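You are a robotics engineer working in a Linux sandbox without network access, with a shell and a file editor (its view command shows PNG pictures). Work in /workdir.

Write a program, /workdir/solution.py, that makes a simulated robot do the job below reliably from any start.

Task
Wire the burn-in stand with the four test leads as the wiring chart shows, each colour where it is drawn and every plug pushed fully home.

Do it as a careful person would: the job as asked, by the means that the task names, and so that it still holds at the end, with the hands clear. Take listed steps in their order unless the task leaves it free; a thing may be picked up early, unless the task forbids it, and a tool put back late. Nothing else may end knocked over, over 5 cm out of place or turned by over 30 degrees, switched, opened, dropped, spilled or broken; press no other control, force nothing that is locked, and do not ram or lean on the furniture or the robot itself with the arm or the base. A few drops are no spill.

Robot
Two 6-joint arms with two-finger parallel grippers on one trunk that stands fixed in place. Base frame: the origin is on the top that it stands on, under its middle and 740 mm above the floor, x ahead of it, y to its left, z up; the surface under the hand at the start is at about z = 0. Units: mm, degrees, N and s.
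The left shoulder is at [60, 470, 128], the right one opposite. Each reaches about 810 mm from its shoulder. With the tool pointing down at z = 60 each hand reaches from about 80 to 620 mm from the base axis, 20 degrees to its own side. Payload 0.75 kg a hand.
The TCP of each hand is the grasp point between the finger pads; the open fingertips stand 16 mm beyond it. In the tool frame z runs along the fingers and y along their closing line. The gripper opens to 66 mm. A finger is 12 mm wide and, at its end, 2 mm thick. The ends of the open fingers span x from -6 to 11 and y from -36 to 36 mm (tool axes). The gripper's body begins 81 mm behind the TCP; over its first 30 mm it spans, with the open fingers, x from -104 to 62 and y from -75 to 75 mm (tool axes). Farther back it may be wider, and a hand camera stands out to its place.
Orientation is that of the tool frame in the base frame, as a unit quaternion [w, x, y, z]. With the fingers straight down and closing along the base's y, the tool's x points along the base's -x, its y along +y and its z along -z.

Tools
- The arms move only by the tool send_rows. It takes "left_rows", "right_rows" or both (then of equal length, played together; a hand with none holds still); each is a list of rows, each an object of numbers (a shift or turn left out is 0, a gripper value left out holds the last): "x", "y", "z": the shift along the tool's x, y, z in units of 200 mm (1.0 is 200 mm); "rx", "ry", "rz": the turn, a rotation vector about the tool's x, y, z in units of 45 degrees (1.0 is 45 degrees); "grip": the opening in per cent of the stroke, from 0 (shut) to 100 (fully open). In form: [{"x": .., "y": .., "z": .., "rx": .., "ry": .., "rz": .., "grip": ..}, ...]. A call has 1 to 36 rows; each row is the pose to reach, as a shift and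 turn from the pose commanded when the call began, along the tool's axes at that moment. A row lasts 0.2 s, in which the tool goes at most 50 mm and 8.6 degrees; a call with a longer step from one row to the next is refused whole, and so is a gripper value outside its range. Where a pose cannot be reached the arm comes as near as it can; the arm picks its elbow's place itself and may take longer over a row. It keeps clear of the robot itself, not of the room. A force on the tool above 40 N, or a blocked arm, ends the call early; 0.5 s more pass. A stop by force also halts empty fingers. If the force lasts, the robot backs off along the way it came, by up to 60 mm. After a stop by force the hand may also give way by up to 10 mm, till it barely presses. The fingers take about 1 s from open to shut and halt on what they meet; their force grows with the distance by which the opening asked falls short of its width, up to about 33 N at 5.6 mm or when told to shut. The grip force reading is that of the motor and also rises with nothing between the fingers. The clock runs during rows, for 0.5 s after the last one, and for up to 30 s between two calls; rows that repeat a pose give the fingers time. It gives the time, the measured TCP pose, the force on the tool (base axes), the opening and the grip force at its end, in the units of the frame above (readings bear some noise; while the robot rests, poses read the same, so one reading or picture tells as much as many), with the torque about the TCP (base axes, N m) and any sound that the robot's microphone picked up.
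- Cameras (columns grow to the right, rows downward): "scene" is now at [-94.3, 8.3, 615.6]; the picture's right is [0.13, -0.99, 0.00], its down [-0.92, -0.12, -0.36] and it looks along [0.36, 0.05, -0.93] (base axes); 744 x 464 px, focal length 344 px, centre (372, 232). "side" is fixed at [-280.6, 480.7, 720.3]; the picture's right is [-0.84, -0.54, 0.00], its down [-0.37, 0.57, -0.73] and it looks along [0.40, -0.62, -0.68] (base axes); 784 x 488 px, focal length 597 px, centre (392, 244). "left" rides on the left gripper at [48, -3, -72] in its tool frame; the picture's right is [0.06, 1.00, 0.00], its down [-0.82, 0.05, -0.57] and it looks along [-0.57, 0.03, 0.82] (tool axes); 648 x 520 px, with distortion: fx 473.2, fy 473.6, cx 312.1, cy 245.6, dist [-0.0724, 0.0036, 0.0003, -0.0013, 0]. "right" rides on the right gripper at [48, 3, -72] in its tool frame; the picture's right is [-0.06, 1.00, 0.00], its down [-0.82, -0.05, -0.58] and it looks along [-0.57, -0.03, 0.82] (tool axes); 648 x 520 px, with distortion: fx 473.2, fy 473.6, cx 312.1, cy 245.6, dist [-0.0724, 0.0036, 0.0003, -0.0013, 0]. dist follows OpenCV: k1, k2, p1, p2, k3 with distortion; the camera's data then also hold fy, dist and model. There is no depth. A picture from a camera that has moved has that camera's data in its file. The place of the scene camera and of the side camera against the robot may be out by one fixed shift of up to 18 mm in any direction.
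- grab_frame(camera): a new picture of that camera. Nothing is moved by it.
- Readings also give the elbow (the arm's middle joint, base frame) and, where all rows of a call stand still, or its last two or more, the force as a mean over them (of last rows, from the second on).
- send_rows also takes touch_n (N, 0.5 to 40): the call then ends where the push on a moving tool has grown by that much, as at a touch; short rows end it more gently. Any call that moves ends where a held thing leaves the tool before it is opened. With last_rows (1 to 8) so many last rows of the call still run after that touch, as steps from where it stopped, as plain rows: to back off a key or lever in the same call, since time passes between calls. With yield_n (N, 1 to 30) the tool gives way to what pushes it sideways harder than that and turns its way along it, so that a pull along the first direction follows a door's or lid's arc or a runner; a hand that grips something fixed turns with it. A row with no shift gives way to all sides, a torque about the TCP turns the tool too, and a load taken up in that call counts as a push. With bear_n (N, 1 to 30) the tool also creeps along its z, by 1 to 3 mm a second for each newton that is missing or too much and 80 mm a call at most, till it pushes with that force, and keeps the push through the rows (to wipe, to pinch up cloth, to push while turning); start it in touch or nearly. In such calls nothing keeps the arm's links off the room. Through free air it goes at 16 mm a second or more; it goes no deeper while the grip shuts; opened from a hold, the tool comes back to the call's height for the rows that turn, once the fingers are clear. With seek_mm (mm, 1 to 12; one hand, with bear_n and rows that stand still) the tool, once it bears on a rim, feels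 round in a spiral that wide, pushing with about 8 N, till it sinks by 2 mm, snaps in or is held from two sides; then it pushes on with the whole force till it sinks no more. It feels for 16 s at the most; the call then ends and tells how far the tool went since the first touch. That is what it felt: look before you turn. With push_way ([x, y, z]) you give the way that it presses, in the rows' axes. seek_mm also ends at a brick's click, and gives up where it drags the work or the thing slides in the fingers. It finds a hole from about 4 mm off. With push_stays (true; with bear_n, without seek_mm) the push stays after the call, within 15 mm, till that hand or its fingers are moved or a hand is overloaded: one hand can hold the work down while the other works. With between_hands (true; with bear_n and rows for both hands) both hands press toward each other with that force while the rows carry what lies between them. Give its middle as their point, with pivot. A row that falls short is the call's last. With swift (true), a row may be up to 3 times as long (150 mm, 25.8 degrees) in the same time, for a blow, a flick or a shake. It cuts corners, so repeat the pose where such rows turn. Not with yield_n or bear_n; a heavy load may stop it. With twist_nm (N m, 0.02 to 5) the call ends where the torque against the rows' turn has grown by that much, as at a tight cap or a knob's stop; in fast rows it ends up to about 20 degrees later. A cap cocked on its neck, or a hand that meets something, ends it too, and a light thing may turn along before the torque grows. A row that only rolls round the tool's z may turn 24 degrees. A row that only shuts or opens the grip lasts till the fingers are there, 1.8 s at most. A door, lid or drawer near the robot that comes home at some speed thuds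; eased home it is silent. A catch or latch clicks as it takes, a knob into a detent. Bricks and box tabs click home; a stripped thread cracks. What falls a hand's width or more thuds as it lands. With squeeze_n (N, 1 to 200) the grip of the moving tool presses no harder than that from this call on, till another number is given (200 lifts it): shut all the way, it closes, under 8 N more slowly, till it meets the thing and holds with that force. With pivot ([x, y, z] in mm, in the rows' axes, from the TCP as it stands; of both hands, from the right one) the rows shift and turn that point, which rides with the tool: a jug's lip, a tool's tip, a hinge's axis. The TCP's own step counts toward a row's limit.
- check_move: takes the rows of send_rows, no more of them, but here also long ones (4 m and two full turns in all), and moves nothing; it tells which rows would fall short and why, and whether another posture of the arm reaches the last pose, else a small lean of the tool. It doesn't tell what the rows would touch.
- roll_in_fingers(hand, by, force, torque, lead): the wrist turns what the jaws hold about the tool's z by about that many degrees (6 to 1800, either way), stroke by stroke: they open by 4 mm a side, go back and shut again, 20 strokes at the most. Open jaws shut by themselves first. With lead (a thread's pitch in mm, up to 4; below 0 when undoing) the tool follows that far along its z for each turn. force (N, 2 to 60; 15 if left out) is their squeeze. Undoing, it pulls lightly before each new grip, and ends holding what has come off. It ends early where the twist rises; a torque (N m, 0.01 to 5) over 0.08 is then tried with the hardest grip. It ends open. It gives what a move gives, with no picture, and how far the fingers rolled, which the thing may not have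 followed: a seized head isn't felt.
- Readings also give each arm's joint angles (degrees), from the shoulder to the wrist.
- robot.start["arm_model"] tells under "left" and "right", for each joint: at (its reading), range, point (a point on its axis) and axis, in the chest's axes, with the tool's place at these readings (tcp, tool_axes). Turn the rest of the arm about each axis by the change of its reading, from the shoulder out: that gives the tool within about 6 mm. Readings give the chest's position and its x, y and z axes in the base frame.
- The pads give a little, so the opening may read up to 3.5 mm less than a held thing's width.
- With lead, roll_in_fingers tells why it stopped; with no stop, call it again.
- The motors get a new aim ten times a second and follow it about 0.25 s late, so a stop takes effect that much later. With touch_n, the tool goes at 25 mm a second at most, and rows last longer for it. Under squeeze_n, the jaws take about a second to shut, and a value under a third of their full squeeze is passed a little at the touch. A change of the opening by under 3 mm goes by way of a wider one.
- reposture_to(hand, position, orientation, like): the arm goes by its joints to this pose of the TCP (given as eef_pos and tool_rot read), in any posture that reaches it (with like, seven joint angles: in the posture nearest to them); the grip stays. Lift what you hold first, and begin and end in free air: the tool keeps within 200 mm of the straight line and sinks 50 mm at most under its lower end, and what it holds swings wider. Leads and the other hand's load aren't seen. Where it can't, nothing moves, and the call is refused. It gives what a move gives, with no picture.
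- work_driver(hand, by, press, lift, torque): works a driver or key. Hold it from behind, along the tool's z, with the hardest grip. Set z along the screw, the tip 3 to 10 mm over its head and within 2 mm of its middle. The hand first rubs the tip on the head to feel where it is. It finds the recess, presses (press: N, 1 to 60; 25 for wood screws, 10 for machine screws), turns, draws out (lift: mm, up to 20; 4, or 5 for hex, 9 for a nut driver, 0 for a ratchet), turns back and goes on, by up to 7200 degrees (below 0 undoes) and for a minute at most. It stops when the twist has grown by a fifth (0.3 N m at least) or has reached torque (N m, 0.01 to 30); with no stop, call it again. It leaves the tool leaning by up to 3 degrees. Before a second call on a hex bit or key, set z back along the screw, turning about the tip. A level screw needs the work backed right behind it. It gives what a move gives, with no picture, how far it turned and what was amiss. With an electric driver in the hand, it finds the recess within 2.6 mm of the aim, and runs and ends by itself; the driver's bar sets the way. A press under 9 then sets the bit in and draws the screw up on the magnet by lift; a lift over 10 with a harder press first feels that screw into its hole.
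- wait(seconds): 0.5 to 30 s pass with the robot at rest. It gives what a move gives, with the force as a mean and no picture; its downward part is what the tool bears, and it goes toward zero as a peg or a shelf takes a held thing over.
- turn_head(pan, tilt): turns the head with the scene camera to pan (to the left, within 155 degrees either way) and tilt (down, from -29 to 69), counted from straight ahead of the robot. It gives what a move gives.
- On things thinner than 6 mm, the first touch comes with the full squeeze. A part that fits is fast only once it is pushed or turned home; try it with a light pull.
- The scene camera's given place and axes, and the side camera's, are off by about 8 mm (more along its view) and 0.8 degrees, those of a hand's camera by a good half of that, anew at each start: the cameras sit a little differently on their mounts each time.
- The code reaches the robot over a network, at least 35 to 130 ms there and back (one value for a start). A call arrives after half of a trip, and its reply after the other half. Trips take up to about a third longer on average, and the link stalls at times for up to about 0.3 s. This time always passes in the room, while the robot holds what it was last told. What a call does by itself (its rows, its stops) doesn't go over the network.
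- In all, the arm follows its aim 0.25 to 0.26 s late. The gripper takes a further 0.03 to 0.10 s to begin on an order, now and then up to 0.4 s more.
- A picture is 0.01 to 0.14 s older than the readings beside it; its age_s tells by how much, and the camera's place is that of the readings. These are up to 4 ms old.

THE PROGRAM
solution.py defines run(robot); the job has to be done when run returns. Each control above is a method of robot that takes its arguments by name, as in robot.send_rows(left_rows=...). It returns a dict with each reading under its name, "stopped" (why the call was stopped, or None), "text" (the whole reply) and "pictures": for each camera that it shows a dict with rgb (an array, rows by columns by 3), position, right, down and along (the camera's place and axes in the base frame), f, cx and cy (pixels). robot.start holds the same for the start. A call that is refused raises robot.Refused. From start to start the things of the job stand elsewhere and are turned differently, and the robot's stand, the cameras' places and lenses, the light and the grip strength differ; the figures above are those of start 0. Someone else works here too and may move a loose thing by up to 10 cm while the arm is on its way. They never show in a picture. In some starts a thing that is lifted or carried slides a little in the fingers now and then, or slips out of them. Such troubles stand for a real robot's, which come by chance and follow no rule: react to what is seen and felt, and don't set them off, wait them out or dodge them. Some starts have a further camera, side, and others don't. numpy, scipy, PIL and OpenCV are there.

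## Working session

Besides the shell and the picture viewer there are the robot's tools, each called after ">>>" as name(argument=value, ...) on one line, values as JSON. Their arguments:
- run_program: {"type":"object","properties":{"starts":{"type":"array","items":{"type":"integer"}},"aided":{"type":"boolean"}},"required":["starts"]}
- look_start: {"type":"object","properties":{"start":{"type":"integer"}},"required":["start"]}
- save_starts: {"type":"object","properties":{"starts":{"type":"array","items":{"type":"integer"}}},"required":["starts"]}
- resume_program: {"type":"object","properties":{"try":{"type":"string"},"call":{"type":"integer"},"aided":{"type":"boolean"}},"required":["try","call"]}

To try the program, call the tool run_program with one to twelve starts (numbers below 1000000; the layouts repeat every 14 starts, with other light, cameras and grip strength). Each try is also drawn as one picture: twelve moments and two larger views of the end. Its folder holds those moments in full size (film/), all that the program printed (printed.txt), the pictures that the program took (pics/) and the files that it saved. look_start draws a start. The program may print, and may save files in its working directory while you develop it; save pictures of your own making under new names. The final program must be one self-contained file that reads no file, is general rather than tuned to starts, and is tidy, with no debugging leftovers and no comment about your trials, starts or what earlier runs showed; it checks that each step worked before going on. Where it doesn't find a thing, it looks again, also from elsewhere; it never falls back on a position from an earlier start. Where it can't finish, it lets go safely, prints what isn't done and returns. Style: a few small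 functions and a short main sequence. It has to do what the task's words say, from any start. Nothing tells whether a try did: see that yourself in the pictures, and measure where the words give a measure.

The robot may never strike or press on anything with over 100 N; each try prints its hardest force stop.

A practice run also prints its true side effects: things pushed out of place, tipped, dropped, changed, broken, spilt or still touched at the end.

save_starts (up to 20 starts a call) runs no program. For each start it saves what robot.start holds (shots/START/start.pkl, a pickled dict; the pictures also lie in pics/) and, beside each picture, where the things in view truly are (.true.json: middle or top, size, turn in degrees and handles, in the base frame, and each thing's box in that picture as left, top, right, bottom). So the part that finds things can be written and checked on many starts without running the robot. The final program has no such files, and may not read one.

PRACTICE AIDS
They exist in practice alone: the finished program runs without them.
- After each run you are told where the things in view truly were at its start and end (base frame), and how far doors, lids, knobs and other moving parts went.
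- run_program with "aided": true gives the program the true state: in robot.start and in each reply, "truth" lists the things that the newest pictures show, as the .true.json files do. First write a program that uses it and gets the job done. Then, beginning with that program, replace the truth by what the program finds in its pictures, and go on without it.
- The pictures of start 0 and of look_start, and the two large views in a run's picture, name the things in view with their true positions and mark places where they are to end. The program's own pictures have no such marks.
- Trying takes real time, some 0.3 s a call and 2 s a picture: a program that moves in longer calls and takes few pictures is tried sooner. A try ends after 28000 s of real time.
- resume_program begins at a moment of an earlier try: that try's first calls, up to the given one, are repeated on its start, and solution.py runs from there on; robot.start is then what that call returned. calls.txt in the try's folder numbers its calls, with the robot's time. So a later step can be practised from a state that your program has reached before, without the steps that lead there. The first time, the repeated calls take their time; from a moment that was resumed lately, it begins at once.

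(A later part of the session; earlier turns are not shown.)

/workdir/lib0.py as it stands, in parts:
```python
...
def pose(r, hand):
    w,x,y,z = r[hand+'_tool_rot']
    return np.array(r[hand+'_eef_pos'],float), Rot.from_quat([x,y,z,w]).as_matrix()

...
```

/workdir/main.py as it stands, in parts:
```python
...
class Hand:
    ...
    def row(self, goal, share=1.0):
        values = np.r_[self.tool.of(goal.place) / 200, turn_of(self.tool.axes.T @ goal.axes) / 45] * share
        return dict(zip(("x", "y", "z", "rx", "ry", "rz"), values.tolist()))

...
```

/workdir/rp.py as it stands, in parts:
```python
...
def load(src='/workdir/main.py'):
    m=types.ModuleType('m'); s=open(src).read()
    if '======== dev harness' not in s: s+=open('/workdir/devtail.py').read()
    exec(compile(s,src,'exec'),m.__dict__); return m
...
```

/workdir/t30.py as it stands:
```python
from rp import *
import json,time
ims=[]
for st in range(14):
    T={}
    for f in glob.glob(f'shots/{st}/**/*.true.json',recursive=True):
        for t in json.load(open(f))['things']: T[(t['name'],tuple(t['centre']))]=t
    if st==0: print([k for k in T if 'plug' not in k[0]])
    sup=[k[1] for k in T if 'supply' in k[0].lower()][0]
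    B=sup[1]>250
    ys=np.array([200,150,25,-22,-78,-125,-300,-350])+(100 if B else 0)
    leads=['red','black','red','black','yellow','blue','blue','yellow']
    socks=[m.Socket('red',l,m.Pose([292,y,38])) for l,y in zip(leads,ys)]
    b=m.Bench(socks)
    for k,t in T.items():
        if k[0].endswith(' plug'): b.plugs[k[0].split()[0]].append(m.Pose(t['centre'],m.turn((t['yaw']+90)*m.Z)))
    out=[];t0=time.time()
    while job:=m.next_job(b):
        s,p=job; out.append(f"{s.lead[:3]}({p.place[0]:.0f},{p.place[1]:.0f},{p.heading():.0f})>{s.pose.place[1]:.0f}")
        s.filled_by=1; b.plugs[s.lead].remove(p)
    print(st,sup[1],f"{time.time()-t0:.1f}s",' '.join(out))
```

```bash
cd /workdir && grep -H " row " runs/0{13,14,16,19,20}*/log.txt | sed -E 's/\] \[.*//' ; ls runs | head -40 | tr '\n' ' '; python3 - <<'E'
import json,glob
for st in range(14):
    for f in glob.glob(f'/workdir/shots/{st}/**/*scene.true.json',recursive=True):
        print(st,[t['centre'] for t in json.load(open(f))['things'] if 'chart' in t['name']],end=' ')
E
```

```text
runs/014_start0/log.txt:  64 row ((red [284.4 192.7 31.2]) (black [278.1 141.8 29.5]) (red [286.7 16.7 39.1]) (black [290.9 -30.1 41.4]) (yellow [294.7 -85.6 45.7]) (blue [299.6 -133.4 47.3]) (black [300.8 -311.1 41.4]) (red [302.8 -362.3 41.9]))
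runs/014_start0/log.txt: 283   . {bear_n: 25} [279.3 -354.5 49.3] F [0.8 0.2 3.7] 11.90 (heard: snap) stopped in row 10 (right hand): the force on the tool passed its limit at 40 N (the readings are from after the stop); the commanded pose is now the measured one
runs/014_start6/log.txt:  55 row ((red [299.7 295.3 35.8]) (black [298.8 243.8 37.5]) (red [295.5 117.9 38.6]) (black [296.1 71.0 38.8]) (yellow [295.6 14.6 40.4]) (blue [296.4 -32.6 40.4]) (black [295.4 -199.2 38.2]) (red [296.7 -250.6 36.1]))
runs/014_start6/log.txt: 701   . {bear_n: 25} [276.4 -24.5 56.3] F [-0.7 -1.7 -2.3] 12.10 (heard: snap) stopped in row 21 (right hand): the arm was blocked; the commanded pose is now the measured one
runs/016_start5/log.txt:  68 row ([302.9 197.7 40.1
runs/016_start5/log.txt: 179   . {bear_n: 9, seek_mm: 5} [257.9 -124.5 54.8] F [-1.0 0.4 1.7] 11.90 () stopped in row 10 (right hand): it sank and bears again, or is held from two sides; the commanded pose is now the measured one
runs/016_start5/log.txt: 273   . {bear_n: 9, seek_mm: 5} [261.6 -296.8 53.5] F [0.5 -1.0 -0.5] 11.90 () stopped in row 10 (right hand): it sank and bears again, or is held from two sides; the commanded pose is now the measured one
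runs/016_start5/log.txt: 367   . {bear_n: 9, seek_mm: 5} [260.1 -123.9 56.4] F [-0.2 0.6 1.0] 11.90 () stopped in row 10 (right hand): it sank and bears again, or is held from two sides; the commanded pose is now the measured one
runs/016_start5/log.txt: 472   . {bear_n: 9, seek_mm: 5} [272.4 21.6 50.8] F [-0.2 -1.1 1.7] 11.90 () stopped in row 10 (left hand): it sank and bears again, or is held from two sides; the commanded pose is now the measured one
runs/016_start5/log.txt: 476   . {bear_n: 24} [273.5 22.7 51.6] F [1.9 -2.0 0.5] 11.90 () stopped in row 8 (left hand): the arm was blocked; the commanded pose is now the measured one
runs/016_start5/log.txt: 534   . {bear_n: 9, seek_mm: 5} [269.9 -25.4 49.2] F [0.6 -1.5 -1.7] 11.90 () stopped in row 10 (left hand): it sank and bears again, or is held from two sides; the commanded pose is now the measured one
runs/016_start5/log.txt: 578   . {bear_n: 9, seek_mm: 5} [277.9 146.3 51.1] F [1.0 -1.5 -1.6] 11.90 (heard: snap) stopped in row 10 (left hand): it sank and bears again, or is held from two sides; the commanded pose is now the measured one
runs/016_start5/log.txt: 838   . {bear_n: 9, seek_mm: 5} [256.5 -124.8 54.5] F [0.4 0.5 0.1] 11.90 () stopped in row 10 (right hand): it sank and bears again, or is held from two sides; the commanded pose is now the measured one
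runs/016_start5/log.txt:1002   . {bear_n: 9, seek_mm: 5} [258.3 -77.4 55.2] F [0.7 -0.5 1.2] 11.90 () stopped in row 10 (right hand): it sank and bears again, or is held from two sides; the commanded pose is now the measured one
runs/016_start5/log.txt:1006   . {bear_n: 24} [262.9 -78.2 56.6] F [1.4 0.2 -3.1] 11.90 () stopped in row 15 (right hand): the arm was blocked; the commanded pose is now the measured one
runs/016_start5/log.txt:1071   . {bear_n: 9, seek_mm: 5} [262.4 -346.0 56.0] F [-0.4 -0.3 2.0] 11.90 () stopped in row 10 (right hand): it sank and bears again, or is held from two sides; the commanded pose is now the measured one
runs/016_start5/log.txt:1233   . {bear_n: 9, seek_mm: 5} [259.3 -348.3 56.8] F [-2.0 0.5 2.3] 11.90 () stopped in row 10 (right hand): it sank and bears again, or is held from two sides; the commanded pose is now the measured one
runs/016_start5/log.txt:1317   . {bear_n: 9, seek_mm: 5} [260.8 -347.1 55.8] F [0.1 -0.6 -0.2] 11.90 () stopped in row 10 (right hand): it sank and bears again, or is held from two sides; the commanded pose is now the measured one
runs/016_start6/log.txt: 107 row ([300.4 296.0 34.8
runs/016_start6/log.txt: 161   . {bear_n: 9, seek_mm: 5} [263.9 75.7 52.4] F [1.7 -2.3 -5.1] 11.80 () stopped in row 10 (left hand): it sank and bears again, or is held from two sides; the commanded pose is now the measured one
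runs/016_start6/log.txt: 220   . {bear_n: 9, seek_mm: 5} [276.8 246.3 51.0] F [-0.1 0.3 -2.4] 11.80 (heard: snap) stopped in row 10 (left hand): it sank and bears again, or is held from two sides; the commanded pose is now the measured one
runs/016_start6/log.txt: 270   . {bear_n: 9, seek_mm: 5} [270.6 297.0 53.0] F [-0.4 -0.8 0.7] 11.80 () stopped in row 10 (left hand): it sank and bears again, or is held from two sides; the commanded pose is now the measured one
runs/016_start6/log.txt: 320   . {bear_n: 9, seek_mm: 5} [269.8 120.1 52.1] F [-0.3 -0.3 -0.5] 11.80 () stopped in row 10 (left hand): it sank and bears again, or is held from two sides; the commanded pose is now the measured one
runs/016_start6/log.txt: 390   . {bear_n: 9, seek_mm: 5} [267.2 22.8 51.5] F [-0.1 -2.0 -2.1] 11.80 () stopped in row 10 (right hand): it sank and bears again, or is held from two sides; the commanded pose is now the measured one
runs/016_start6/log.txt: 394   . {bear_n: 24} [270.6 22.1 51.8] F [-0.2 -1.5 -3.5] 11.80 () stopped in row 4 (right hand): the arm was blocked; the commanded pose is now the measured one
runs/016_start6/log.txt: 448   . {bear_n: 9, seek_mm: 5} [273.8 -249.9 50.4] F [1.0 0.6 -0.1] 11.80 (heard: snap) stopped in row 10 (right hand): it sank and bears again, or is held from two sides; the commanded pose is now the measured one
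runs/016_start6/log.txt: 624   . {bear_n: 9, seek_mm: 5} [261.5 -199.8 54.0] F [0.7 -0.7 0.3] 11.80 () stopped in row 10 (right hand): it sank and bears again, or is held from two sides; the commanded pose is now the measured one
runs/016_start6/log.txt: 686   . {bear_n: 9, seek_mm: 5} [265.1 -25.2 56.5] F [0.7 -0.9 -0.1] 11.80 () stopped in row 10 (right hand): it sank and bears again, or is held from two sides; the commanded pose is now the measured one
runs/016_start6/log.txt: 699   . {bear_n: 9, seek_mm: 5} [265.3 -25.7 57.7] F [-0.1 -0.7 0.3] 11.80 () stopped in row 10 (right hand): it sank and bears again, or is held from two sides; the commanded pose is now the measured one
runs/016_start6/log.txt: 703   . {bear_n: 24} [268.7 -27.1 59.3] F [-0.3 0.0 -2.4] 11.80 () stopped in row 7 (right hand): the arm was blocked; the commanded pose is now the measured one
runs/016_start7/log.txt:  68 row ([291.1 209.5 31.7
runs/016_start7/log.txt:  90 row ([291.7 210.8 30.3
runs/016_start7/log.txt: 112 row ([290.8 208.6 33.2
runs/019_start0/log.txt:  68 row ([284.4 192.8 31.5
runs/019_start0/log.txt: 131   . {bear_n: 10, seek_mm: 5} [278.6 -354.9 50.4] F [0.1 1.0 2.3] 11.90 (heard: snap) stopped in row 10 (right hand): it sank and bears again, or is held from two sides; the commanded pose is now the measured one
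runs/019_start0/log.txt: 133   . {bear_n: 14} [279.8 -354.5 48.8] F [0.0 -0.6 6.0] 11.90 () stopped in row 10 (right hand): the force on the tool passed its limit at 40 N (the readings are from after the stop); the commanded pose is now the measured one
runs/019_start0/log.txt: 186   . {bear_n: 10, seek_mm: 5} [282.2 -130.8 50.3] F [-0.5 -1.1 1.0] 11.90 (heard: snap) stopped in row 10 (right hand): it sank and bears again, or is held from two sides; the commanded pose is now the measured one
runs/019_start0/log.txt: 233   . {bear_n: 10, seek_mm: 5} [265.7 -304.3 54.6] F [0.7 0.1 0.5] 11.90 () stopped in row 10 (right hand): it sank and bears again, or is held from two sides; the commanded pose is now the measured one
runs/019_start0/log.txt: 303   . {bear_n: 10, seek_mm: 5} [269.8 193.8 56.6] F [0.7 -1.6 -0.3] 11.90 (heard: snap) stopped in row 10 (left hand): it sank and bears again, or is held from two sides; the commanded pose is now the measured one
runs/019_start0/log.txt: 351   . {bear_n: 10, seek_mm: 5} [271.4 19.1 52.2] F [-0.7 -1.0 -1.3] 11.90 () stopped in row 10 (right hand): it sank and bears again, or is held from two sides; the commanded pose is now the measured one
runs/019_start0/log.txt: 355   . {bear_n: 22} [273.9 18.3 53.1] F [0.2 -2.0 -4.1] 11.90 () stopped in row 12 (right hand): the arm was blocked; the commanded pose is now the measured one
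runs/019_start0/log.txt: 421   . {bear_n: 10, seek_mm: 5} [275.2 -83.3 50.4] F [-1.3 -1.4 1.1] 11.90 () stopped in row 10 (right hand): it sank and bears again, or is held from two sides; the commanded pose is now the measured one
runs/019_start0/log.txt: 520   . {bear_n: 10, seek_mm: 5} [272.5 145.3 52.3] F [1.5 -2.2 -0.8] 11.90 (heard: snap) stopped in row 10 (left hand): it sank and bears again, or is held from two sides; the commanded pose is now the measured one
runs/019_start5/log.txt:  68 row ([302.7 197.7 40.7
runs/019_start5/log.txt: 131   . {bear_n: 10, seek_mm: 5} [262.2 -124.1 50.0] F [1.4 0.3 1.0] 11.90 () stopped in row 10 (right hand): it sank and bears again, or is held from two sides; the commanded pose is now the measured one
runs/019_start5/log.txt: 180   . {bear_n: 10, seek_mm: 5} [267.5 -297.3 51.2] F [-0.1 -1.7 0.5] 11.90 (heard: snap) stopped in row 10 (right hand): it sank and bears again, or is held from two sides; the commanded pose is now the measured one
runs/019_start5/log.txt: 307   . {bear_n: 10, seek_mm: 5} [264.1 -76.9 49.8] F [0.3 -0.6 0.0] 11.90 () stopped in row 10 (right hand): it sank and bears again, or is held from two sides; the commanded pose is now the measured one
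runs/019_start5/log.txt: 425   . {bear_n: 10, seek_mm: 5} [271.8 22.7 51.1] F [0.2 1.3 -1.8] 11.90 () stopped in row 10 (left hand): it sank and bears again, or is held from two sides; the commanded pose is now the measured one
runs/019_start5/log.txt: 429   . {bear_n: 22} [272.8 23.4 51.5] F [-0.1 -1.0 -0.8] 11.90 () stopped in row 14 (left hand): the arm was blocked; the commanded pose is now the measured one
runs/019_start5/log.txt: 497   . {bear_n: 10, seek_mm: 5} [271.4 -25.3 50.1] F [1.3 -2.3 0.2] 11.90 () stopped in row 10 (left hand): it sank and bears again, or is held from two sides; the commanded pose is now the measured one
runs/019_start5/log.txt: 501   . {bear_n: 22} [273.0 -23.9 50.7] F [0.8 -2.4 -3.7] 11.90 () stopped in row 10 (left hand): the arm was blocked; the commanded pose is now the measured one
runs/019_start5/log.txt: 737   . {bear_n: 10, seek_mm: 5} [265.1 -347.8 49.4] F [-0.7 0.1 1.5] 11.90 () stopped in row 10 (right hand): it sank and bears again, or is held from two sides; the commanded pose is now the measured one
runs/019_start6/log.txt:  65 row ([299.3 295.1 36.1
runs/019_start6/log.txt: 122   . {bear_n: 10, seek_mm: 5} [269.1 72.5 50.6] F [0.0 -1.0 -2.3] 11.80 () stopped in row 10 (left hand): it sank and bears again, or is held from two sides; the commanded pose is now the measured one
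runs/019_start6/log.txt: 172   . {bear_n: 10, seek_mm: 5} [272.3 244.5 51.1] F [1.2 1.0 -1.2] 11.80 () stopped in row 10 (left hand): it sank and bears again, or is held from two sides; the commanded pose is now the measured one
runs/019_start6/log.txt: 220   . {bear_n: 10, seek_mm: 5} [278.9 295.4 51.0] F [-0.8 0.6 4.0] 11.80 () stopped in row 10 (left hand): it sank and bears again, or is held from two sides; the commanded pose is now the measured one
runs/019_start6/log.txt: 270   . {bear_n: 10, seek_mm: 5} [278.4 120.1 50.3] F [0.0 -1.1 -1.4] 11.80 (heard: snap) stopped in row 10 (left hand): it sank and bears again, or is held from two sides; the commanded pose is now the measured one
runs/019_start6/log.txt: 470   . {bear_n: 10, seek_mm: 5} [275.4 -24.2 50.8] F [0.2 -0.8 -2.0] 11.80 () stopped in row 10 (right hand): it sank and bears again, or is held from two sides; the commanded pose is now the measured one
runs/019_start6/log.txt: 706   . {bear_n: 10, seek_mm: 5} [273.3 16.4 50.1] F [0.2 -0.7 -2.3] 11.80 () stopped in row 10 (left hand): it sank and bears again, or is held from two sides; the commanded pose is now the measured one
runs/019_start6/log.txt: 792   . {bear_n: 10, seek_mm: 5} [268.9 -249.4 51.3] F [1.4 -0.2 0.5] 11.80 () stopped in row 10 (right hand): it sank and bears again, or is held from two sides; the commanded pose is now the measured one
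runs/019_start7/log.txt:  62 row ([291.3 209.6 31.7
runs/019_start7/log.txt: 117   . {bear_n: 10, seek_mm: 5} [276.6 -343.8 54.0] F [1.2 -0.3 -0.4] 11.80 (heard: snap) stopped in row 10 (right hand): it sank and bears again, or is held from two sides; the commanded pose is now the measured one
runs/019_start7/log.txt: 166   . {bear_n: 10, seek_mm: 5} [266.7 35.3 58.3] F [0.6 -1.0 -0.7] 11.80 () stopped in row 10 (right hand): it sank and bears again, or is held from two sides; the commanded pose is now the measured one
runs/019_start7/log.txt: 216   . {bear_n: 10, seek_mm: 5} [277.2 -291.8 53.7] F [-1.4 -1.9 1.2] 11.80 (heard: snap) stopped in row 10 (right hand): it sank and bears again, or is held from two sides; the commanded pose is now the measured one
runs/019_start7/log.txt: 312   . {bear_n: 10, seek_mm: 5} [275.3 -69.6 56.0] F [1.9 1.3 0.9] 11.80 (heard: snap) stopped in row 10 (right hand): it sank and bears again, or is held from two sides; the commanded pose is now the measured one
runs/019_start7/log.txt: 361   . {bear_n: 10, seek_mm: 5} [272.3 -18.2 48.4] F [-0.6 -2.4 2.4] 11.80 () stopped in row 10 (left hand): it sank and bears again, or is held from two sides; the commanded pose is now the measured one
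runs/019_start7/log.txt: 444   . {bear_n: 10, seek_mm: 5} [277.7 154.4 49.8] F [0.7 -0.9 3.0] 11.80 () stopped in row 10 (left hand): it sank and bears again, or is held from two sides; the commanded pose is now the measured one
runs/019_start7/log.txt: 511   . {bear_n: 10, seek_mm: 5} [270.9 203.6 52.5] F [0.9 -0.6 -3.1] 11.80 () stopped in row 10 (left hand): it sank and bears again, or is held from two sides; the commanded pose is now the measured one
runs/019_start7/log.txt: 561   . {bear_n: 10, seek_mm: 5} [278.7 -116.1 55.1] F [0.2 0.1 -0.2] 11.80 () stopped in row 10 (right hand): it sank and bears again, or is held from two sides; the commanded pose is now the measured one
runs/020_start141/log.txt:  62 row ([288.8 301.5 30.4
runs/020_start141/log.txt: 123   . {bear_n: 10, seek_mm: 5} [269.6 126.0 49.2] F [1.1 0.4 2.3] 11.80 () stopped in row 10 (left hand): it sank and bears again, or is held from two sides; the commanded pose is now the measured one
runs/020_start141/log.txt: 195   . {bear_n: 10, seek_mm: 5} [269.3 250.1 52.6] F [2.9 -1.3 -2.4] 11.80 () stopped in row 10 (left hand): it sank and bears again, or is held from two sides; the commanded pose is now the measured one
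runs/020_start141/log.txt: 207   . {bear_n: 10, seek_mm: 5} [266.9 250.0 53.1] F [0.3 0.3 1.1] 11.80 () stopped in row 10 (left hand): it sank and bears again, or is held from two sides; the commanded pose is now the measured one
runs/020_start141/log.txt: 255   . {bear_n: 10, seek_mm: 5} [268.3 300.0 49.8] F [0.5 0.9 2.3] 11.80 () stopped in row 10 (left hand): it sank and bears again, or is held from two sides; the commanded pose is now the measured one
< truncated lines 75-99 >
...he measured one
runs/020_start148/log.txt: 283   . {bear_n: 10, seek_mm: 5} [257.5 -28.7 66.7] F [1.9 -1.7 0.4] 12.00 () stopped in row 10 (left hand): it sank and bears again, or is held from two sides; the commanded pose is now the measured one
runs/020_start148/log.txt: 291   . {bear_n: 10, seek_mm: 5} [276.5 -31.0 58.6] F [0.2 -0.5 -0.9] 12.20 () stopped in row 10 (left hand): it sank and bears again, or is held from two sides; the commanded pose is now the measured one
runs/020_start148/log.txt: 307   . {bear_n: 10, seek_mm: 5} [276.7 -35.1 58.1] F [0.0 1.0 -0.7] 12.00 () stopped in row 10 (left hand): it sank and bears again, or is held from two sides; the commanded pose is now the measured one
runs/020_start148/log.txt: 402   . {bear_n: 10, seek_mm: 5} [263.2 -22.6 50.0] F [0.0 0.9 -0.2] 12.00 () stopped in row 10 (right hand): it sank and bears again, or is held from two sides; the commanded pose is now the measured one
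runs/020_start148/log.txt: 407   . {bear_n: 24} [271.4 -23.6 48.2] F [0.7 1.9 -2.6] 12.40 () stopped in row 3 (right hand): the arm was blocked; the commanded pose is now the measured one
runs/020_start148/log.txt: 469   . {bear_n: 10, seek_mm: 5} [261.8 25.6 48.8] F [0.8 0.8 -1.6] 12.20 () stopped in row 10 (right hand): it sank and bears again, or is held from two sides; the commanded pose is now the measured one
runs/020_start148/log.txt: 533   . {bear_n: 10, seek_mm: 5} [277.0 295.9 51.6] F [-0.1 -0.5 2.8] 12.00 () stopped in row 10 (left hand): it sank and bears again, or is held from two sides; the commanded pose is now the measured one
runs/020_start148/log.txt: 587   . {} [206.0 208.8 86.1] F [4.0 4.2 -4.0] 3.10 () stopped in row 5 (left hand): the force on the tool passed its limit at 41 N (the readings are from after the stop); the commanded pose is now the measured one
runs/020_start148/log.txt: 588   . {} [222.5 212.4 104.5] F [0.4 6.6 -5.9] 3.10 () stopped in row 6 (left hand): the force on the tool passed its limit at 40 N (the readings are from after the stop); the commanded pose is now the measured one
runs/020_start148/log.txt: 590   . {} [226.2 198.3 79.5] F [2.2 6.8 -4.6] 3.10 () stopped in row 4 (left hand): the force on the tool passed its limit at 43 N (the readings are from after the stop); the commanded pose is now the measured one
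runs/020_start148/log.txt: 591   . {} [230.1 192.4 55.8] F [1.9 7.0 -2.3] 3.30 () stopped in row 4 (left hand): the force on the tool passed its limit at 45 N (the readings are from after the stop); the commanded pose is now the measured one
runs/020_start148/log.txt: 654   . {bear_n: 10, seek_mm: 5} [267.6 244.8 52.5] F [-0.3 1.3 1.7] 12.00 (heard: snap) stopped in row 10 (left hand): it sank and bears again, or is held from two sides; the commanded pose is now the measured one
runs/020_start149/log.txt:  65 row ([293.5 297.0 35.1
runs/020_start149/log.txt: 127   . {bear_n: 10, seek_mm: 5} [272.9 295.9 51.6] F [-0.3 1.4 0.5] 11.90 (heard: snap) stopped in row 10 (left hand): it sank and bears again, or is held from two sides; the commanded pose is now the measured one
runs/020_start149/log.txt: 179   . {bear_n: 10, seek_mm: 5} [275.2 120.3 51.1] F [0.1 0.6 -1.0] 11.90 (heard: snap) stopped in row 10 (left hand): it sank and bears again, or is held from two sides; the commanded pose is now the measured one
runs/020_start149/log.txt: 232   . {bear_n: 10, seek_mm: 5} [274.2 73.4 51.2] F [0.8 0.1 -0.5] 11.90 (heard: snap) stopped in row 10 (left hand): it sank and bears again, or is held from two sides; the commanded pose is now the measured one
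runs/020_start149/log.txt: 284   . {bear_n: 10, seek_mm: 5} [269.6 245.4 51.6] F [0.3 -0.7 -2.0] 11.90 () stopped in row 10 (left hand): it sank and bears again, or is held from two sides; the commanded pose is now the measured one
runs/020_start149/log.txt: 384   . {bear_n: 10, seek_mm: 5} [268.1 -251.3 50.2] F [-0.2 -0.5 -1.1] 11.90 (heard: snap) stopped in row 10 (right hand): it sank and bears again, or is held from two sides; the commanded pose is now the measured one
runs/020_start149/log.txt: 442   . {bear_n: 10, seek_mm: 5} [259.9 -25.1 53.3] F [-0.5 1.4 -2.4] 12.20 () stopped in row 10 (right hand): it sank and bears again, or is held from two sides; the commanded pose is now the measured one
runs/020_start149/log.txt: 597   . {bear_n: 10, seek_mm: 5} [270.6 17.7 56.9] F [0.0 1.0 -1.3] 11.90 () stopped in row 10 (left hand): it sank and bears again, or is held from two sides; the commanded pose is now the measured one
runs/020_start149/log.txt: 601   . {bear_n: 22} [273.8 18.0 57.6] F [1.9 1.6 -3.5] 12.20 () stopped in row 12 (left hand): the arm was blocked; the commanded pose is now the measured one
runs/020_start150/log.txt:  59 row ([274.3 203.0 24.2
runs/020_start150/log.txt: 121   . {bear_n: 10, seek_mm: 5} [265.2 -17.8 47.4] F [0.0 0.7 1.4] 12.00 () stopped in row 10 (left hand): it sank and bears again, or is held from two sides; the commanded pose is now the measured one
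runs/020_start150/log.txt: 176   . {bear_n: 10, seek_mm: 5} [270.0 155.8 49.4] F [0.4 -0.6 0.4] 12.00 (heard: snap) stopped in row 10 (left hand): it sank and bears again, or is held from two sides; the commanded pose is now the measured one
runs/020_start150/log.txt: 310   . {bear_n: 10, seek_mm: 5} [264.6 -123.2 50.8] F [0.9 0.3 -0.8] 12.00 () stopped in row 10 (right hand): it sank and bears again, or is held from two sides; the commanded pose is now the measured one
runs/020_start150/log.txt: 370   . {bear_n: 10, seek_mm: 5} [262.3 31.5 48.7] F [0.6 0.5 -0.4] 12.00 () stopped in row 10 (left hand): it sank and bears again, or is held from two sides; the commanded pose is now the measured one
runs/020_start150/log.txt: 420   . {} [168.1 219.8 117.0] F [4.3 -3.9 -4.5] 44.20 () stopped in row 4 (left hand): the force on the tool passed its limit at 43 N (the readings are from after the stop); the commanded pose is now the measured one
runs/020_start150/log.txt: 422   . {} [155.5 220.4 129.8] F [0.1 0.4 0.0] 32.60 () stopped in row 2 (left hand): the force on the tool passed its limit at 41 N (the readings are from after the stop); the commanded pose is now the measured one
runs/020_start150/log.txt: 475   . {bear_n: 10, seek_mm: 5} [263.9 -76.6 50.6] F [0.8 0.1 -1.0] 12.00 () stopped in row 10 (right hand): it sank and bears again, or is held from two sides; the commanded pose is now the measured one
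runs/020_start150/log.txt: 535   . {bear_n: 10, seek_mm: 5} [257.0 -348.5 50.4] F [-1.5 -0.5 3.9] 12.00 () stopped in row 10 (right hand): it sank and bears again, or is held from two sides; the commanded pose is now the measured one
runs/020_start150/log.txt: 584   . {bear_n: 10, seek_mm: 5} [265.5 -298.2 50.9] F [-1.4 -0.8 1.5] 12.00 () stopped in row 10 (right hand): it sank and bears again, or is held from two sides; the commanded pose is now the measured one
runs/020_start150/log.txt: 635   . {bear_n: 10, seek_mm: 5} [262.9 205.4 49.0] F [0.2 0.2 1.8] 12.00 () stopped in row 10 (left hand): it sank and bears again, or is held from two sides; the commanded pose is now the measured one
runs/020_start151/log.txt:  68 row ([298.2 191.7 36.7
runs/020_start151/log.txt: 135   . {bear_n: 10, seek_mm: 5} [278.8 -123.8 53.3] F [1.5 0.0 -1.2] 11.80 () stopped in row 10 (right hand): it sank and bears again, or is held from two sides; the commanded pose is now the measured one
runs/020_start151/log.txt: 184   . {bear_n: 10, seek_mm: 5} [281.1 -300.1 51.7] F [0.2 0.4 -2.1] 11.80 () stopped in row 10 (right hand): it sank and bears again, or is held from two sides; the commanded pose is now the measured one
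runs/020_start151/log.txt: 260   . {bear_n: 10, seek_mm: 5} [268.8 196.0 56.3] F [0.1 0.3 1.4] 11.80 () stopped in row 10 (left hand): it sank and bears again, or is held from two sides; the commanded pose is now the measured one
runs/020_start151/log.txt: 326   . {bear_n: 10, seek_mm: 5} [271.4 25.1 54.8] F [-1.0 0.2 0.5] 11.80 () stopped in row 10 (right hand): it sank and bears again, or is held from two sides; the commanded pose is now the measured one
runs/020_start151/log.txt: 330   . {bear_n: 22} [272.7 24.0 55.3] F [0.1 -0.6 -1.0] 11.90 () stopped in row 11 (right hand): the arm was blocked; the commanded pose is now the measured one
runs/020_start151/log.txt: 511   . {bear_n: 10, seek_mm: 5} [284.3 -350.7 59.9] F [-2.5 -1.4 4.2] 11.80 (heard: snap) stopped in row 10 (right hand): the force on the tool passed its limit at 52 N (the readings are from after the stop); the commanded pose is now the measured one
runs/020_start151/log.txt: 513   . {bear_n: 14} [284.1 -350.7 59.9] F [-2.6 -0.3 3.6] 11.80 () stopped in row 4 (right hand): the force on the tool passed its limit at 44 N (the readings are from after the stop); the commanded pose is now the measured one
runs/020_start151/log.txt: 514   . {bear_n: 16} [283.8 -350.8 59.9] F [-4.4 -1.9 5.0] 11.80 () stopped in row 4 (right hand): the force on the tool passed its limit at 48 N (the readings are from after the stop); the commanded pose is now the measured one
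runs/020_start151/log.txt: 527   . {bear_n: 14} [280.1 -350.3 47.1] F [-1.1 -0.4 3.9] 11.80 () stopped in row 14 (right hand): the force on the tool passed its limit at 40 N (the readings are from after the stop); the commanded pose is now the measured one
runs/020_start151/log.txt: 528   . {bear_n: 16} [279.8 -350.3 47.2] F [-3.0 -1.4 3.4] 11.80 () stopped in row 4 (right hand): the force on the tool passed its limit at 41 N (the readings are from after the stop); the commanded pose is now the measured one
runs/020_start151/log.txt: 578   . {bear_n: 10, seek_mm: 5} [269.8 -76.5 52.7] F [-0.6 -0.4 -1.0] 11.80 () stopped in row 10 (right hand): it sank and bears again, or is held from two sides; the commanded pose is now the measured one
runs/020_start151/log.txt: 628   . {bear_n: 10, seek_mm: 5} [268.0 -26.5 49.0] F [0.2 -0.2 1.3] 11.90 () stopped in row 10 (left hand): it sank and bears again, or is held from two sides; the commanded pose is now the measured one
runs/020_start151/log.txt: 677   . {bear_n: 10, seek_mm: 5} [268.0 145.6 49.7] F [-0.8 -0.7 0.5] 11.80 () stopped in row 10 (left hand): it sank and bears again, or is held from two sides; the commanded pose is now the measured one
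runs/020_start152/log.txt:  68 row ([305.2 218.1 39.5
runs/020_start152/log.txt: 137   . {bear_n: 10, seek_mm: 5} [268.4 -347.5 56.0] F [-0.2 -0.8 -0.7] 11.80 () stopped in row 10 (right hand): it sank and bears again, or is held from two sides; the commanded pose is now the measured one
runs/020_start152/log.txt: 189   . {bear_n: 10, seek_mm: 5} [271.5 -297.0 51.4] F [0.1 -1.5 -1.0] 11.80 () stopped in row 10 (right hand): it sank and bears again, or is held from two sides; the commanded pose is now the measured one
runs/020_start152/log.txt: 299   . {bear_n: 10, seek_mm: 5} [266.3 -76.9 53.5] F [0.4 1.3 -2.9] 11.80 () stopped in row 10 (right hand): it sank and bears again, or is held from two sides; the commanded pose is now the measured one
runs/020_start152/log.txt: 374   . {bear_n: 10, seek_mm: 5} [279.7 -11.1 52.7] F [0.3 2.6 -1.5] 11.80 () stopped in row 10 (left hand): it sank and bears again, or is held from two sides; the commanded pose is now the measured one
runs/020_start152/log.txt: 378   . {bear_n: 22} [280.5 -10.8 52.9] F [-0.2 2.3 -2.8] 11.80 () stopped in row 11 (left hand): the arm was blocked; the commanded pose is now the measured one
runs/020_start152/log.txt: 440   . {bear_n: 10, seek_mm: 5} [285.4 160.9 50.1] F [1.0 -0.1 -0.5] 11.80 (heard: snap) stopped in row 10 (left hand): it sank and bears again, or is held from two sides; the commanded pose is now the measured one
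runs/020_start152/log.txt: 493   . {bear_n: 10, seek_mm: 5} [276.4 36.9 52.6] F [0.1 1.4 -2.9] 11.80 () stopped in row 10 (left hand): it sank and bears again, or is held from two sides; the commanded pose is now the measured one
runs/020_start152/log.txt: 561   . {bear_n: 10, seek_mm: 5} [274.5 210.4 49.2] F [1.8 -0.4 1.5] 11.80 () stopped in row 10 (left hand): it sank and bears again, or is held from two sides; the commanded pose is now the measured one
runs/020_start153/log.txt:  65 row ([296.3 303.3 38.9
runs/020_start153/log.txt: 128   . {bear_n: 10, seek_mm: 5} [271.6 -33.4 51.6] F [0.0 0.3 0.1] 11.80 () stopped in row 10 (right hand): it sank and bears again, or is held from two sides; the commanded pose is now the measured one
runs/020_start153/log.txt: 132   . {bear_n: 22} [272.7 -33.5 53.3] F [-0.2 -0.6 -1.8] 12.00 () stopped in row 14 (right hand): the arm was blocked; the commanded pose is now the measured one
runs/020_start153/log.txt: 194   . {bear_n: 10, seek_mm: 5} [269.9 -258.0 49.1] F [0.4 0.4 -1.3] 11.80 () stopped in row 10 (right hand): it sank and bears again, or is held from two sides; the commanded pose is now the measured one
runs/020_start153/log.txt: 244   . {bear_n: 10, seek_mm: 5} [274.5 -208.4 48.9] F [1.3 1.0 -2.2] 11.80 () stopped in row 10 (right hand): it sank and bears again, or is held from two sides; the commanded pose is now the measured one
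runs/020_start153/log.txt: 390   . {bear_n: 10, seek_mm: 5} [276.0 298.0 51.3] F [0.3 1.2 1.7] 11.80 () stopped in row 10 (left hand): it sank and bears again, or is held from two sides; the commanded pose is now the measured one
runs/020_start153/log.txt: 494   . {bear_n: 10, seek_mm: 5} [280.1 120.3 54.0] F [0.0 1.8 2.1] 11.80 (heard: snap) stopped in row 10 (left hand): it sank and bears again, or is held from two sides; the commanded pose is now the measured one
runs/020_start153/log.txt: 772   . {bear_n: 10, seek_mm: 5} [276.2 21.6 57.5] F [0.1 -0.2 -3.2] 11.80 () stopped in row 10 (left hand): it sank and bears again, or is held from two sides; the commanded pose is now the measured one
runs/020_start153/log.txt: 793   . {bear_n: 22} [273.7 25.7 51.1] F [1.7 -1.4 -2.8] 11.80 () stopped in row 12 (left hand): the arm was blocked (hand on something outside); the commanded pose is now the measured one
002_start0 003_start0 004_start0 005_start0 005_start1 006_start0 007_start0 008_start0 009_start0 010_start0 010_start1 010_start10 010_start11 010_start2 010_start3 010_start4 010_start5 010_start6 010_start7 010_start8 010_start9 011_start0 012_start0 013_start0 013_start1 013_start6 014_start0 014_start6 015_start6 016_start0 016_start5 016_start6 016_start7 017_start5 018_start5 019_start0 019_start5 019_start6 019_start7 020_start141 0 [[531.0, -139.0, 133.0]] 1 [[514.0, -23.0, 133.0]] 2 [[524.0, 49.0, 133.0]] 3 [[507.0, 122.0, 133.0]] 4 [[527.0, 29.0, 133.0]] 5 [[528.0, -126.0, 133.0]] 6 [[528.0, 78.0, 133.0]] 7 [[542.0, -64.0, 133.0]] 8 [[523.0, 89.0, 133.0]] 9 [[545.0, 122.0, 133.0]] 10 [] 11 [[521.0, -113.0, 133.0]] 12 [[530.0, -171.0, 133.0]] 13 [[530.0, 45.0, 133.0]] grep: runs/013*/log.txt: No such file or directory
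```

```bash
cd /workdir && sed -i "/if st==0/d; s/    sup=.*/    sup=(0,0)/; s/B=sup\[1\]>250/B=st not in (0,5,7,10,11,12)/" t30.py && python3 t30.py
```

```text
0 0 0.2s red(190,2,36)>200 bla(116,147,-2)>-22 bla(118,217,-2)>150 red(232,-55,36)>25 blu(188,-141,13)>-125 yel(223,-260,-8)>-78 yel(221,-328,-12)>-350 blu(196,-208,9)>-300
1 0 0.2s red(205,114,-20)>125 blu(185,-59,13)>-25 bla(139,226,-6)>78 bla(146,295,-6)>250 red(229,180,-20)>300 yel(188,-201,21)>22 blu(201,-127,13)>-200 yel(213,-266,21)>-250
2 0 0.2s blu(202,-56,-4)>-25 bla(122,163,20)>78 bla(97,229,20)>250 red(246,192,-19)>300 red(223,126,-19)>125 yel(232,-227,-19)>22 blu(197,-126,-4)>-200 yel(209,-293,-19)>-250
3 0 0.2s blu(194,-70,14)>-200 blu(177,-3,14)>-25 red(209,135,8)>125 yel(233,-245,-20)>22 yel(209,-310,-20)>-250 bla(195,288,14)>78 red(199,204,8)>300 bla(178,356,14)>250
4 0 0.2s red(160,119,-1)>300 red(159,49,-1)>125 blu(215,-67,17)>-25 yel(126,-178,-28)>22 yel(93,-239,-28)>-250 bla(202,250,-11)>78 blu(235,-134,17)>-200 bla(215,319,-11)>250
5 0 0.2s bla(113,144,-38)>-22 bla(156,200,-38)>150 red(173,24,-37)>200 red(131,-31,-37)>25 blu(161,-160,10)>-125 yel(120,-286,-20)>-78 blu(174,-229,9)>-300 yel(94,-351,-22)>-350
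6 0 0.2s bla(202,240,0)>78 bla(202,310,0)>250 red(198,102,-8)>300 red(189,33,-8)>125 blu(202,-17,28)>-25 yel(132,-214,14)>22 yel(149,-282,14)>-250 blu(235,-79,28)>-200
7 0 0.2s yel(162,-292,-21)>-350 blu(144,-127,-6)>-300 blu(145,-59,0)>-125 red(204,7,27)>200 bla(101,160,28)>-22 bla(68,222,28)>150 red(235,-56,27)>25 yel(187,-227,-21)>-78
8 0 0.2s yel(129,-215,-34)>-250 blu(198,-27,-21)>-200 blu(223,38,-21)>-25 bla(231,287,10)>78 red(156,88,-24)>300 bla(218,356,10)>250 red(127,24,-25)>125 yel(168,-157,-34)>22
9 0 0.2s red(160,118,-15)>300 red(141,50,-15)>125 blu(169,-69,35)>-25 yel(191,-216,26)>22 blu(209,-126,35)>-200 yel(222,-279,26)>-250 bla(184,257,1)>78 bla(182,327,1)>250
10 0 0.2s red(251,55,5)>25 blu(200,-163,2)>-125 yel(129,-267,-7)>-78 blu(203,-233,2)>-300 yel(120,-337,-7)>-350 bla(150,188,22)>-22 red(245,124,5)>200 bla(124,252,22)>150
11 0 0.2s bla(169,161,-21)>-22 red(144,3,25)>200 bla(195,226,-21)>150 red(174,-61,25)>25 blu(143,-139,36)>-125 yel(97,-258,-13)>-78 blu(184,-195,36)>-300 yel(81,-326,-13)>-350
12 0 0.2s yel(124,-256,-14)>-78 blu(228,-125,-3)>-300 yel(107,-324,-14)>-350 blu(232,-55,-3)>-125 red(246,32,7)>25 bla(201,234,-5)>-22 red(237,101,7)>200 bla(208,303,-5)>150
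13 0 0.2s yel(134,-197,-3)>-250 blu(169,-66,14)>-200 bla(233,299,14)>78 bla(216,366,14)>250 red(240,113,7)>300 red(249,43,7)>125 blu(153,0,17)>-25 yel(135,-128,-3)>22
```

>>> run_program(starts=[149,153,148,143], aided=true)

```text
start 149: the program ran to its end; ended at 662 s after 564 calls; force stops 0; side effects: none; picture: runs/023_start149/film.png
truly, at the start (base frame, mm): black test lead middle [58.0, 289.0, 3.0]; black plug middle [183.0, 327.0, 7.0], turned -89.0 degrees; black plug middle [184.0, 257.0, 7.0], turned -89.0 degrees; red test lead middle [29.0, 117.0, 3.0]; red plug middle [160.0, 118.0, 7.0], turned -105.0 degrees; red plug middle [141.0, 50.0, 7.0], turned -105.0 degrees; blue test lead middle [87.0, -170.0, 3.0]; blue plug middle [169.0, -69.0, 7.0], turned -55.0 degrees; blue plug middle [209.0, -126.0, 7.0], turned -55.0 degrees; yellow test lead middle [94.0, -302.0, 3.0]; yellow plug middle [191.0, -216.0, 7.0], turned -64.0 degrees; yellow plug middle [222.0, -279.0, 7.0], turned -64.0 degrees; wiring chart middle [545.0, 122.0, 133.0], turned -90.0 degrees
truly, at the end (base frame, mm): black test lead middle [163.0, 180.0, 18.0]; black plug middle [279.0, 250.0, 38.0], turned -90.0 degrees; black plug middle [279.0, 78.0, 38.0], turned -90.0 degrees; red test lead middle [162.0, 204.0, 19.0]; red plug middle [279.0, 300.0, 38.0], turned -90.0 degrees; red plug middle [279.0, 125.0, 38.0], turned -91.0 degrees; blue test lead middle [161.0, -111.0, 17.0]; blue plug middle [279.0, -25.0, 38.0], turned -90.0 degrees; blue plug middle [279.0, -200.0, 38.0], turned -90.0 degrees; yellow test lead middle [176.0, -114.0, 21.0]; yellow plug middle [279.0, 22.0, 38.0], turned -90.0 degrees; yellow plug middle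 [279.0, -250.0, 38.0], turned -89.0 degrees

start 153: the program ran to its end; ended at 1119 s after 988 calls; force stops 4, the hardest at 48 N; side effects: none; picture: runs/023_start153/film.png
truly, at the start (base frame, mm): black test lead middle [103.0, 302.0, 3.0]; black plug middle [216.0, 366.0, 7.0], turned -76.0 degrees; black plug middle [233.0, 299.0, 7.0], turned -76.0 degrees; red test lead middle [120.0, 63.0, 3.0]; red plug middle [240.0, 113.0, 7.0], turned -83.0 degrees; red plug middle [249.0, 43.0, 7.0], turned -83.0 degrees; blue test lead middle [41.0, -70.0, 4.0]; blue plug middle [153.0, 0.0, 7.0], turned -73.0 degrees; blue plug middle [169.0, -66.0, 7.0], turned -76.0 degrees; yellow test lead middle [10.0, -157.0, 4.0]; yellow plug middle [135.0, -128.0, 7.0], turned -93.0 degrees; yellow plug middle [134.0, -197.0, 7.0], turned -93.0 degrees; wiring chart middle [530.0, 45.0, 133.0], turned -91.0 degrees
truly, at the end (base frame, mm): black test lead middle [169.0, 165.0, 14.0]; black plug middle [279.0, 250.0, 38.0], turned -90.0 degrees; black plug middle [278.0, 78.0, 38.0], turned 89.0 degrees; red test lead middle [161.0, 206.0, 10.0]; red plug middle [279.0, 300.0, 38.0], turned -90.0 degrees; red plug middle [257.0, 63.0, 7.0], turned -137.0 degrees; blue test lead middle [195.0, -76.0, 27.0]; blue plug middle [279.0, -25.0, 38.0], turned -90.0 degrees; blue plug middle [279.0, -200.0, 38.0], turned -91.0 degrees; yellow test lead middle [183.0, -122.0, 20.0]; yellow plug middle [279.0, 22.0, 38.0], turned -89.0 degrees; yellow plug middle [279.0, -250.0, 38.0], turned -90.0 degrees
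Not done: no red plug is home in coloured socket 3 from the left

start 148: the program ran to its end; ended at 765 s after 631 calls; force stops 0; side effects: none; picture: runs/023_start148/film.png
truly, at the start (base frame, mm): black test lead middle [101.0, 299.0, 3.0]; black plug middle [218.0, 356.0, 7.0], turned -80.0 degrees; black plug middle [231.0, 287.0, 7.0], turned -80.0 degrees; red test lead middle [27.0, 108.0, 4.0]; red plug middle [156.0, 88.0, 7.0], turned -114.0 degrees; red plug middle [127.0, 24.0, 7.0], turned -115.0 degrees; blue test lead middle [93.0, 50.0, 3.0]; blue plug middle [223.0, 38.0, 7.0], turned -111.0 degrees; blue plug middle [198.0, -27.0, 7.0], turned -111.0 degrees; yellow test lead middle [45.0, -116.0, 3.0]; yellow plug middle [168.0, -157.0, 7.0], turned -124.0 degrees; yellow plug middle [129.0, -215.0, 7.0], turned -124.0 degrees; wiring chart middle [523.0, 89.0, 133.0], turned -92.0 degrees
truly, at the end (base frame, mm): black test lead middle [161.0, 171.0, 19.0]; black plug middle [279.0, 250.0, 38.0], turned -91.0 degrees; black plug middle [279.0, 78.0, 38.0], turned -90.0 degrees; red test lead middle [164.0, 196.0, 18.0]; red plug middle [279.0, 300.0, 38.0], turned -90.0 degrees; red plug middle [279.0, 125.0, 38.0], turned -90.0 degrees; blue test lead middle [161.0, -113.0, 17.0]; blue plug middle [279.0, -25.0, 38.0], turned -90.0 degrees; blue plug middle [279.0, -200.0, 38.0], turned -90.0 degrees; yellow test lead middle [177.0, -115.0, 18.0]; yellow plug middle [279.0, 22.0, 38.0], turned -89.0 degrees; yellow plug middle [279.0, -250.0, 38.0], turned -90.0 degrees

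start 143: the program ran to its end; ended at 858 s after 707 calls; force stops 0; side effects: none; picture: runs/023_start143/film.png
truly, at the start (base frame, mm): black test lead middle [65.0, 292.0, 3.0]; black plug middle [178.0, 356.0, 7.0], turned -76.0 degrees; black plug middle [195.0, 288.0, 7.0], turned -76.0 degrees; red test lead middle [80.0, 151.0, 3.0]; red plug middle [199.0, 204.0, 7.0], turned -82.0 degrees; red plug middle [209.0, 135.0, 7.0], turned -82.0 degrees; blue test lead middle [63.0, -67.0, 3.0]; blue plug middle [177.0, -3.0, 7.0], turned -76.0 degrees; blue plug middle [194.0, -70.0, 7.0], turned -76.0 degrees; yellow test lead middle [103.0, -234.0, 3.0]; yellow plug middle [233.0, -244.0, 7.0], turned -110.0 degrees; yellow plug middle [209.0, -310.0, 7.0], turned -110.0 degrees; wiring chart middle [507.0, 122.0, 133.0], turned -93.0 degrees
truly, at the end (base frame, mm): black test lead middle [161.0, 171.0, 19.0]; black plug middle [279.0, 250.0, 38.0], turned -90.0 degrees; black plug middle [279.0, 78.0, 38.0], turned -90.0 degrees; red test lead middle [164.0, 197.0, 18.0]; red plug middle [279.0, 300.0, 38.0], turned -90.0 degrees; red plug middle [278.0, 125.0, 38.0], turned -90.0 degrees; blue test lead middle [161.0, -112.0, 17.0]; blue plug middle [279.0, -25.0, 38.0], turned -90.0 degrees; blue plug middle [279.0, -200.0, 38.0], turned -90.0 degrees; yellow test lead middle [174.0, -116.0, 21.0]; yellow plug middle [274.0, 22.0, 38.0], turned -89.0 degrees; yellow plug middle [279.0, -250.0, 38.0], turned -90.0 degrees
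Not done: no yellow plug is home in coloured socket 5 from the left
```

```bash
cd /workdir && cat > lg.sh <<'E'
#!/bin/bash
# compact log: lg.sh RUN
grep -E "===|TROUBLE|seated|REFUSED|put down|clutter|limit at|plugs|Error|shut (1[3-9]|[0-9]\.|[2-9][0-9])|None" runs/$1/log.txt | grep -v -E "^ *[0-9]+ seated \[-?0\.[0-7]" | grep -v -E "clutter.*\(0.00 0.0. 0.0. .*\) 0$" | sed -E '/seated|shut/! s/\.[0-9]([] ])/\1/g; s/stopped in row.*limit at/LIMIT/; s/\(the readings.*//' | cut -c1-${2:-170}
E
cat > seg.sh <<'E'
#!/bin/bash
# seg.sh RUN FROM TO [width]
awk -v a=$2 -v b=$3 '$1>=a && $1<=b' runs/$1/log.txt | sed -E 's/stopped in row ([0-9]+) \([a-z]+ hand\):/r\1/; s/; the commanded pose.*//; s/the force on the tool passed its limit at/LIMIT/; s/\(the readings.*//; s/it sank and bears.*/sank/' | cut -c1-${4:-150}
E
chmod +x seg.sh; ./lg.sh 023_start153 150; echo; ./lg.sh 023_start143 150
```

```text
  74 plugs {red: ([247 129 8] [257 62 8]), yel: (), blu: ([159 8 19] [178 -54 16]), bla: ([237 317 16] [218 385 17])}
  85 plugs {red: ([239 46 9] [247 129 8]), yel: ([117 -185 -2] [122 -124 -0]), blu: ([162 -68 16] [144 -2 19]), bla: ([237 317 16] [218 385 17])}
  89 === job right yellow [290 -262 34] [117 -185 -2]
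 138 === job right blue [289 -212 34] [162 -68 16]
 196 === job left black [297 78 43] [237 317 16]
 244 seated [-5.1 0.5 0.0] 0.96 [0.1 0.4 -0.1] 1.00 0.69
 266 === job left red [296 302 39] [247 129 8]
 317 === job left red [293 125 44] [256 58 8]
 343 shut 13.10
 347 shut 15.20
 350 shut 14.40
 352 TROUBLE the fingers have not closed on this plug alone
 367 plugs {red: ([265 76 -27]), yel: ([140 -120 0]), blu: ([159 3 56]), bla: ([228 380 66])}
 373 === job right blue [302 -24 46] [159 3 56]
 420 seated [-4.4 -0.3 0.1] 0.98 [0.7 -0.2 -0.2] 1.00 0.69
 435 seated [-4.2 -0.3 0.0] 1.00 [0.8 -0.2 -0.8] 1.00 0.67
 464 === job left black [296 251 41] [228 380 66]
 527 === job right yellow [298 22 46] [140 -120 0]
 580 seated [-5.4 -0.7 -0.0] 1.00 [-0.8 -0.3 0.2] 1.00 0.66
 604 === job left red [296 124 44] [248 60 -26]
 614 clutter [261 70 -31] (0.08 0.13 0.18 0.19 0.15 0.14) -12
 624   . {} [229 57 38] F [-4 3 6] 27.20 () LIMIT 40 N 
 626   . {} [233 48 36] F [-11 18 13] 27.70 () LIMIT 48 N 
 629   . {} [230 52 35] F [-9 13 11] 27.50 () LIMIT 44 N 
 637   . {} [231 49 32] F [-8 11 11] 27.50 () LIMIT 45 N 
 642 shut 0.00
 642 TROUBLE the fingers have not closed on this plug alone
 657 plugs {red: ([266 84 -43])}
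 663 === job left red [296 124 43] [266 84 -43]
 673 clutter [262 76 -44] (0.36 0.14 0.13 0.17 0.15 0.13) -25
 678 grip None
 678 TROUBLE the hand cannot get at the plug
 693 plugs {red: ([266 84 -44])}
 699 === job left red [296 124 43] [266 84 -44]
 709 clutter [262 76 -44] (0.37 0.14 0.14 0.17 0.16 0.14) -70
 714 plug far None
 719 grip None
 719 TROUBLE the hand cannot get at the plug
 733 plugs {red: ([266 84 -44])}
 739 === job left red [296 124 43] [266 84 -44]
 749 clutter [262 76 -43] (0.40 0.18 0.13 0.17 0.17 0.13) -40
 754 grip None
 754 TROUBLE the hand cannot get at the plug
 769 plugs {red: ([266 84 -44])}
 775 === job left red [296 124 43] [266 84 -44]
 785 clutter [262 76 -44] (0.38 0.14 0.13 0.17 0.16 0.14) -55
 790 grip None
 790 TROUBLE the hand cannot get at the plug
 805 plugs {red: ([266 84 -43])}
 811 === job left red [296 124 43] [266 84 -43]
 821 clutter [262 76 -43] (0.36 0.13 0.13 0.17 0.15 0.13) -12
 826 grip None
 826 TROUBLE the hand cannot get at the plug
 841 plugs {red: ([266 84 -44])}
 859 plugs {red: ([263 78 -44])}
 876 plugs {red: ([249 66 -44])}
 890 plugs {red: ([266 82 -44])}
 904 plugs {red: ([266 82 -44])}
 915 plugs {red: ([266 84 -43])}
 926 plugs {red: ([246 69 -44])}
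 945 seated [-0.9 -0.2 0.0] 0.95 [-0.5 0.1 0.3] 1.00 0.70

  74 plugs {red: ([194 204 9] [206 134 9]), yel: (), blu: ([173 -3 15]), bla: ([173 355 15] [191 287 14])}
  85 plugs {red: ([194 204 9] [206 134 9]), yel: ([220 -341 -22] [245 -277 -19]), blu: ([210 -99 12] [191 -24 10]), bla: ([173 355 15] [191 287 14])}
  89 === job right blue [303 -202 47] [210 -99 12]
 146 === job right blue [291 -26 38] [197 -29 10]
 194 seated [-3.8 -0.3 -0.1] 1.00 [-0.0 -0.1 0.2] 1.00 0.70
 217 === job left red [289 124 34] [206 134 9]
 269 === job right yellow [290 20 37] [245 -277 -19]
 315 seated [-5.9 -0.5 -0.2] 0.99 [0.4 -0.2 0.1] 1.00 0.69
 332 seated [-6.5 -0.7 -0.2] 1.00 [0.7 -0.2 -0.1] 1.00 0.70
 349 seated [-6.3 -0.5 -0.0] 0.97 [0.6 -0.4 0.1] 1.00 0.69
 366 seated [-6.0 -0.5 -0.2] 0.99 [0.6 -0.1 0.2] 1.00 0.69
 372 === job right yellow [301 -253 45] [212 -335 -24]
 427 === job left black [291 77 34] [191 287 14]
 471 seated [-1.5 0.4 0.0] 0.95 [-0.4 -0.1 0.7] 1.00 0.69
 491 === job left red [292 304 27] [193 203 9]
 555 === job left black [290 250 32] [173 353 14]
 640 seated [-6.2 -0.2 0.0] 1.00 [0.1 -0.2 0.1] 1.00 0.69
 654 seated [-4.3 -0.3 -0.2] 1.00 [0.4 -0.4 0.3] 1.00 0.70
 671 seated [-4.6 -0.3 -0.1] 1.00 [0.6 -0.3 -0.0] 1.00 0.70
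 686 seated [-3.8 -0.3 -0.0] 1.00 [0.4 -0.3 0.5] 1.00 0.70
```

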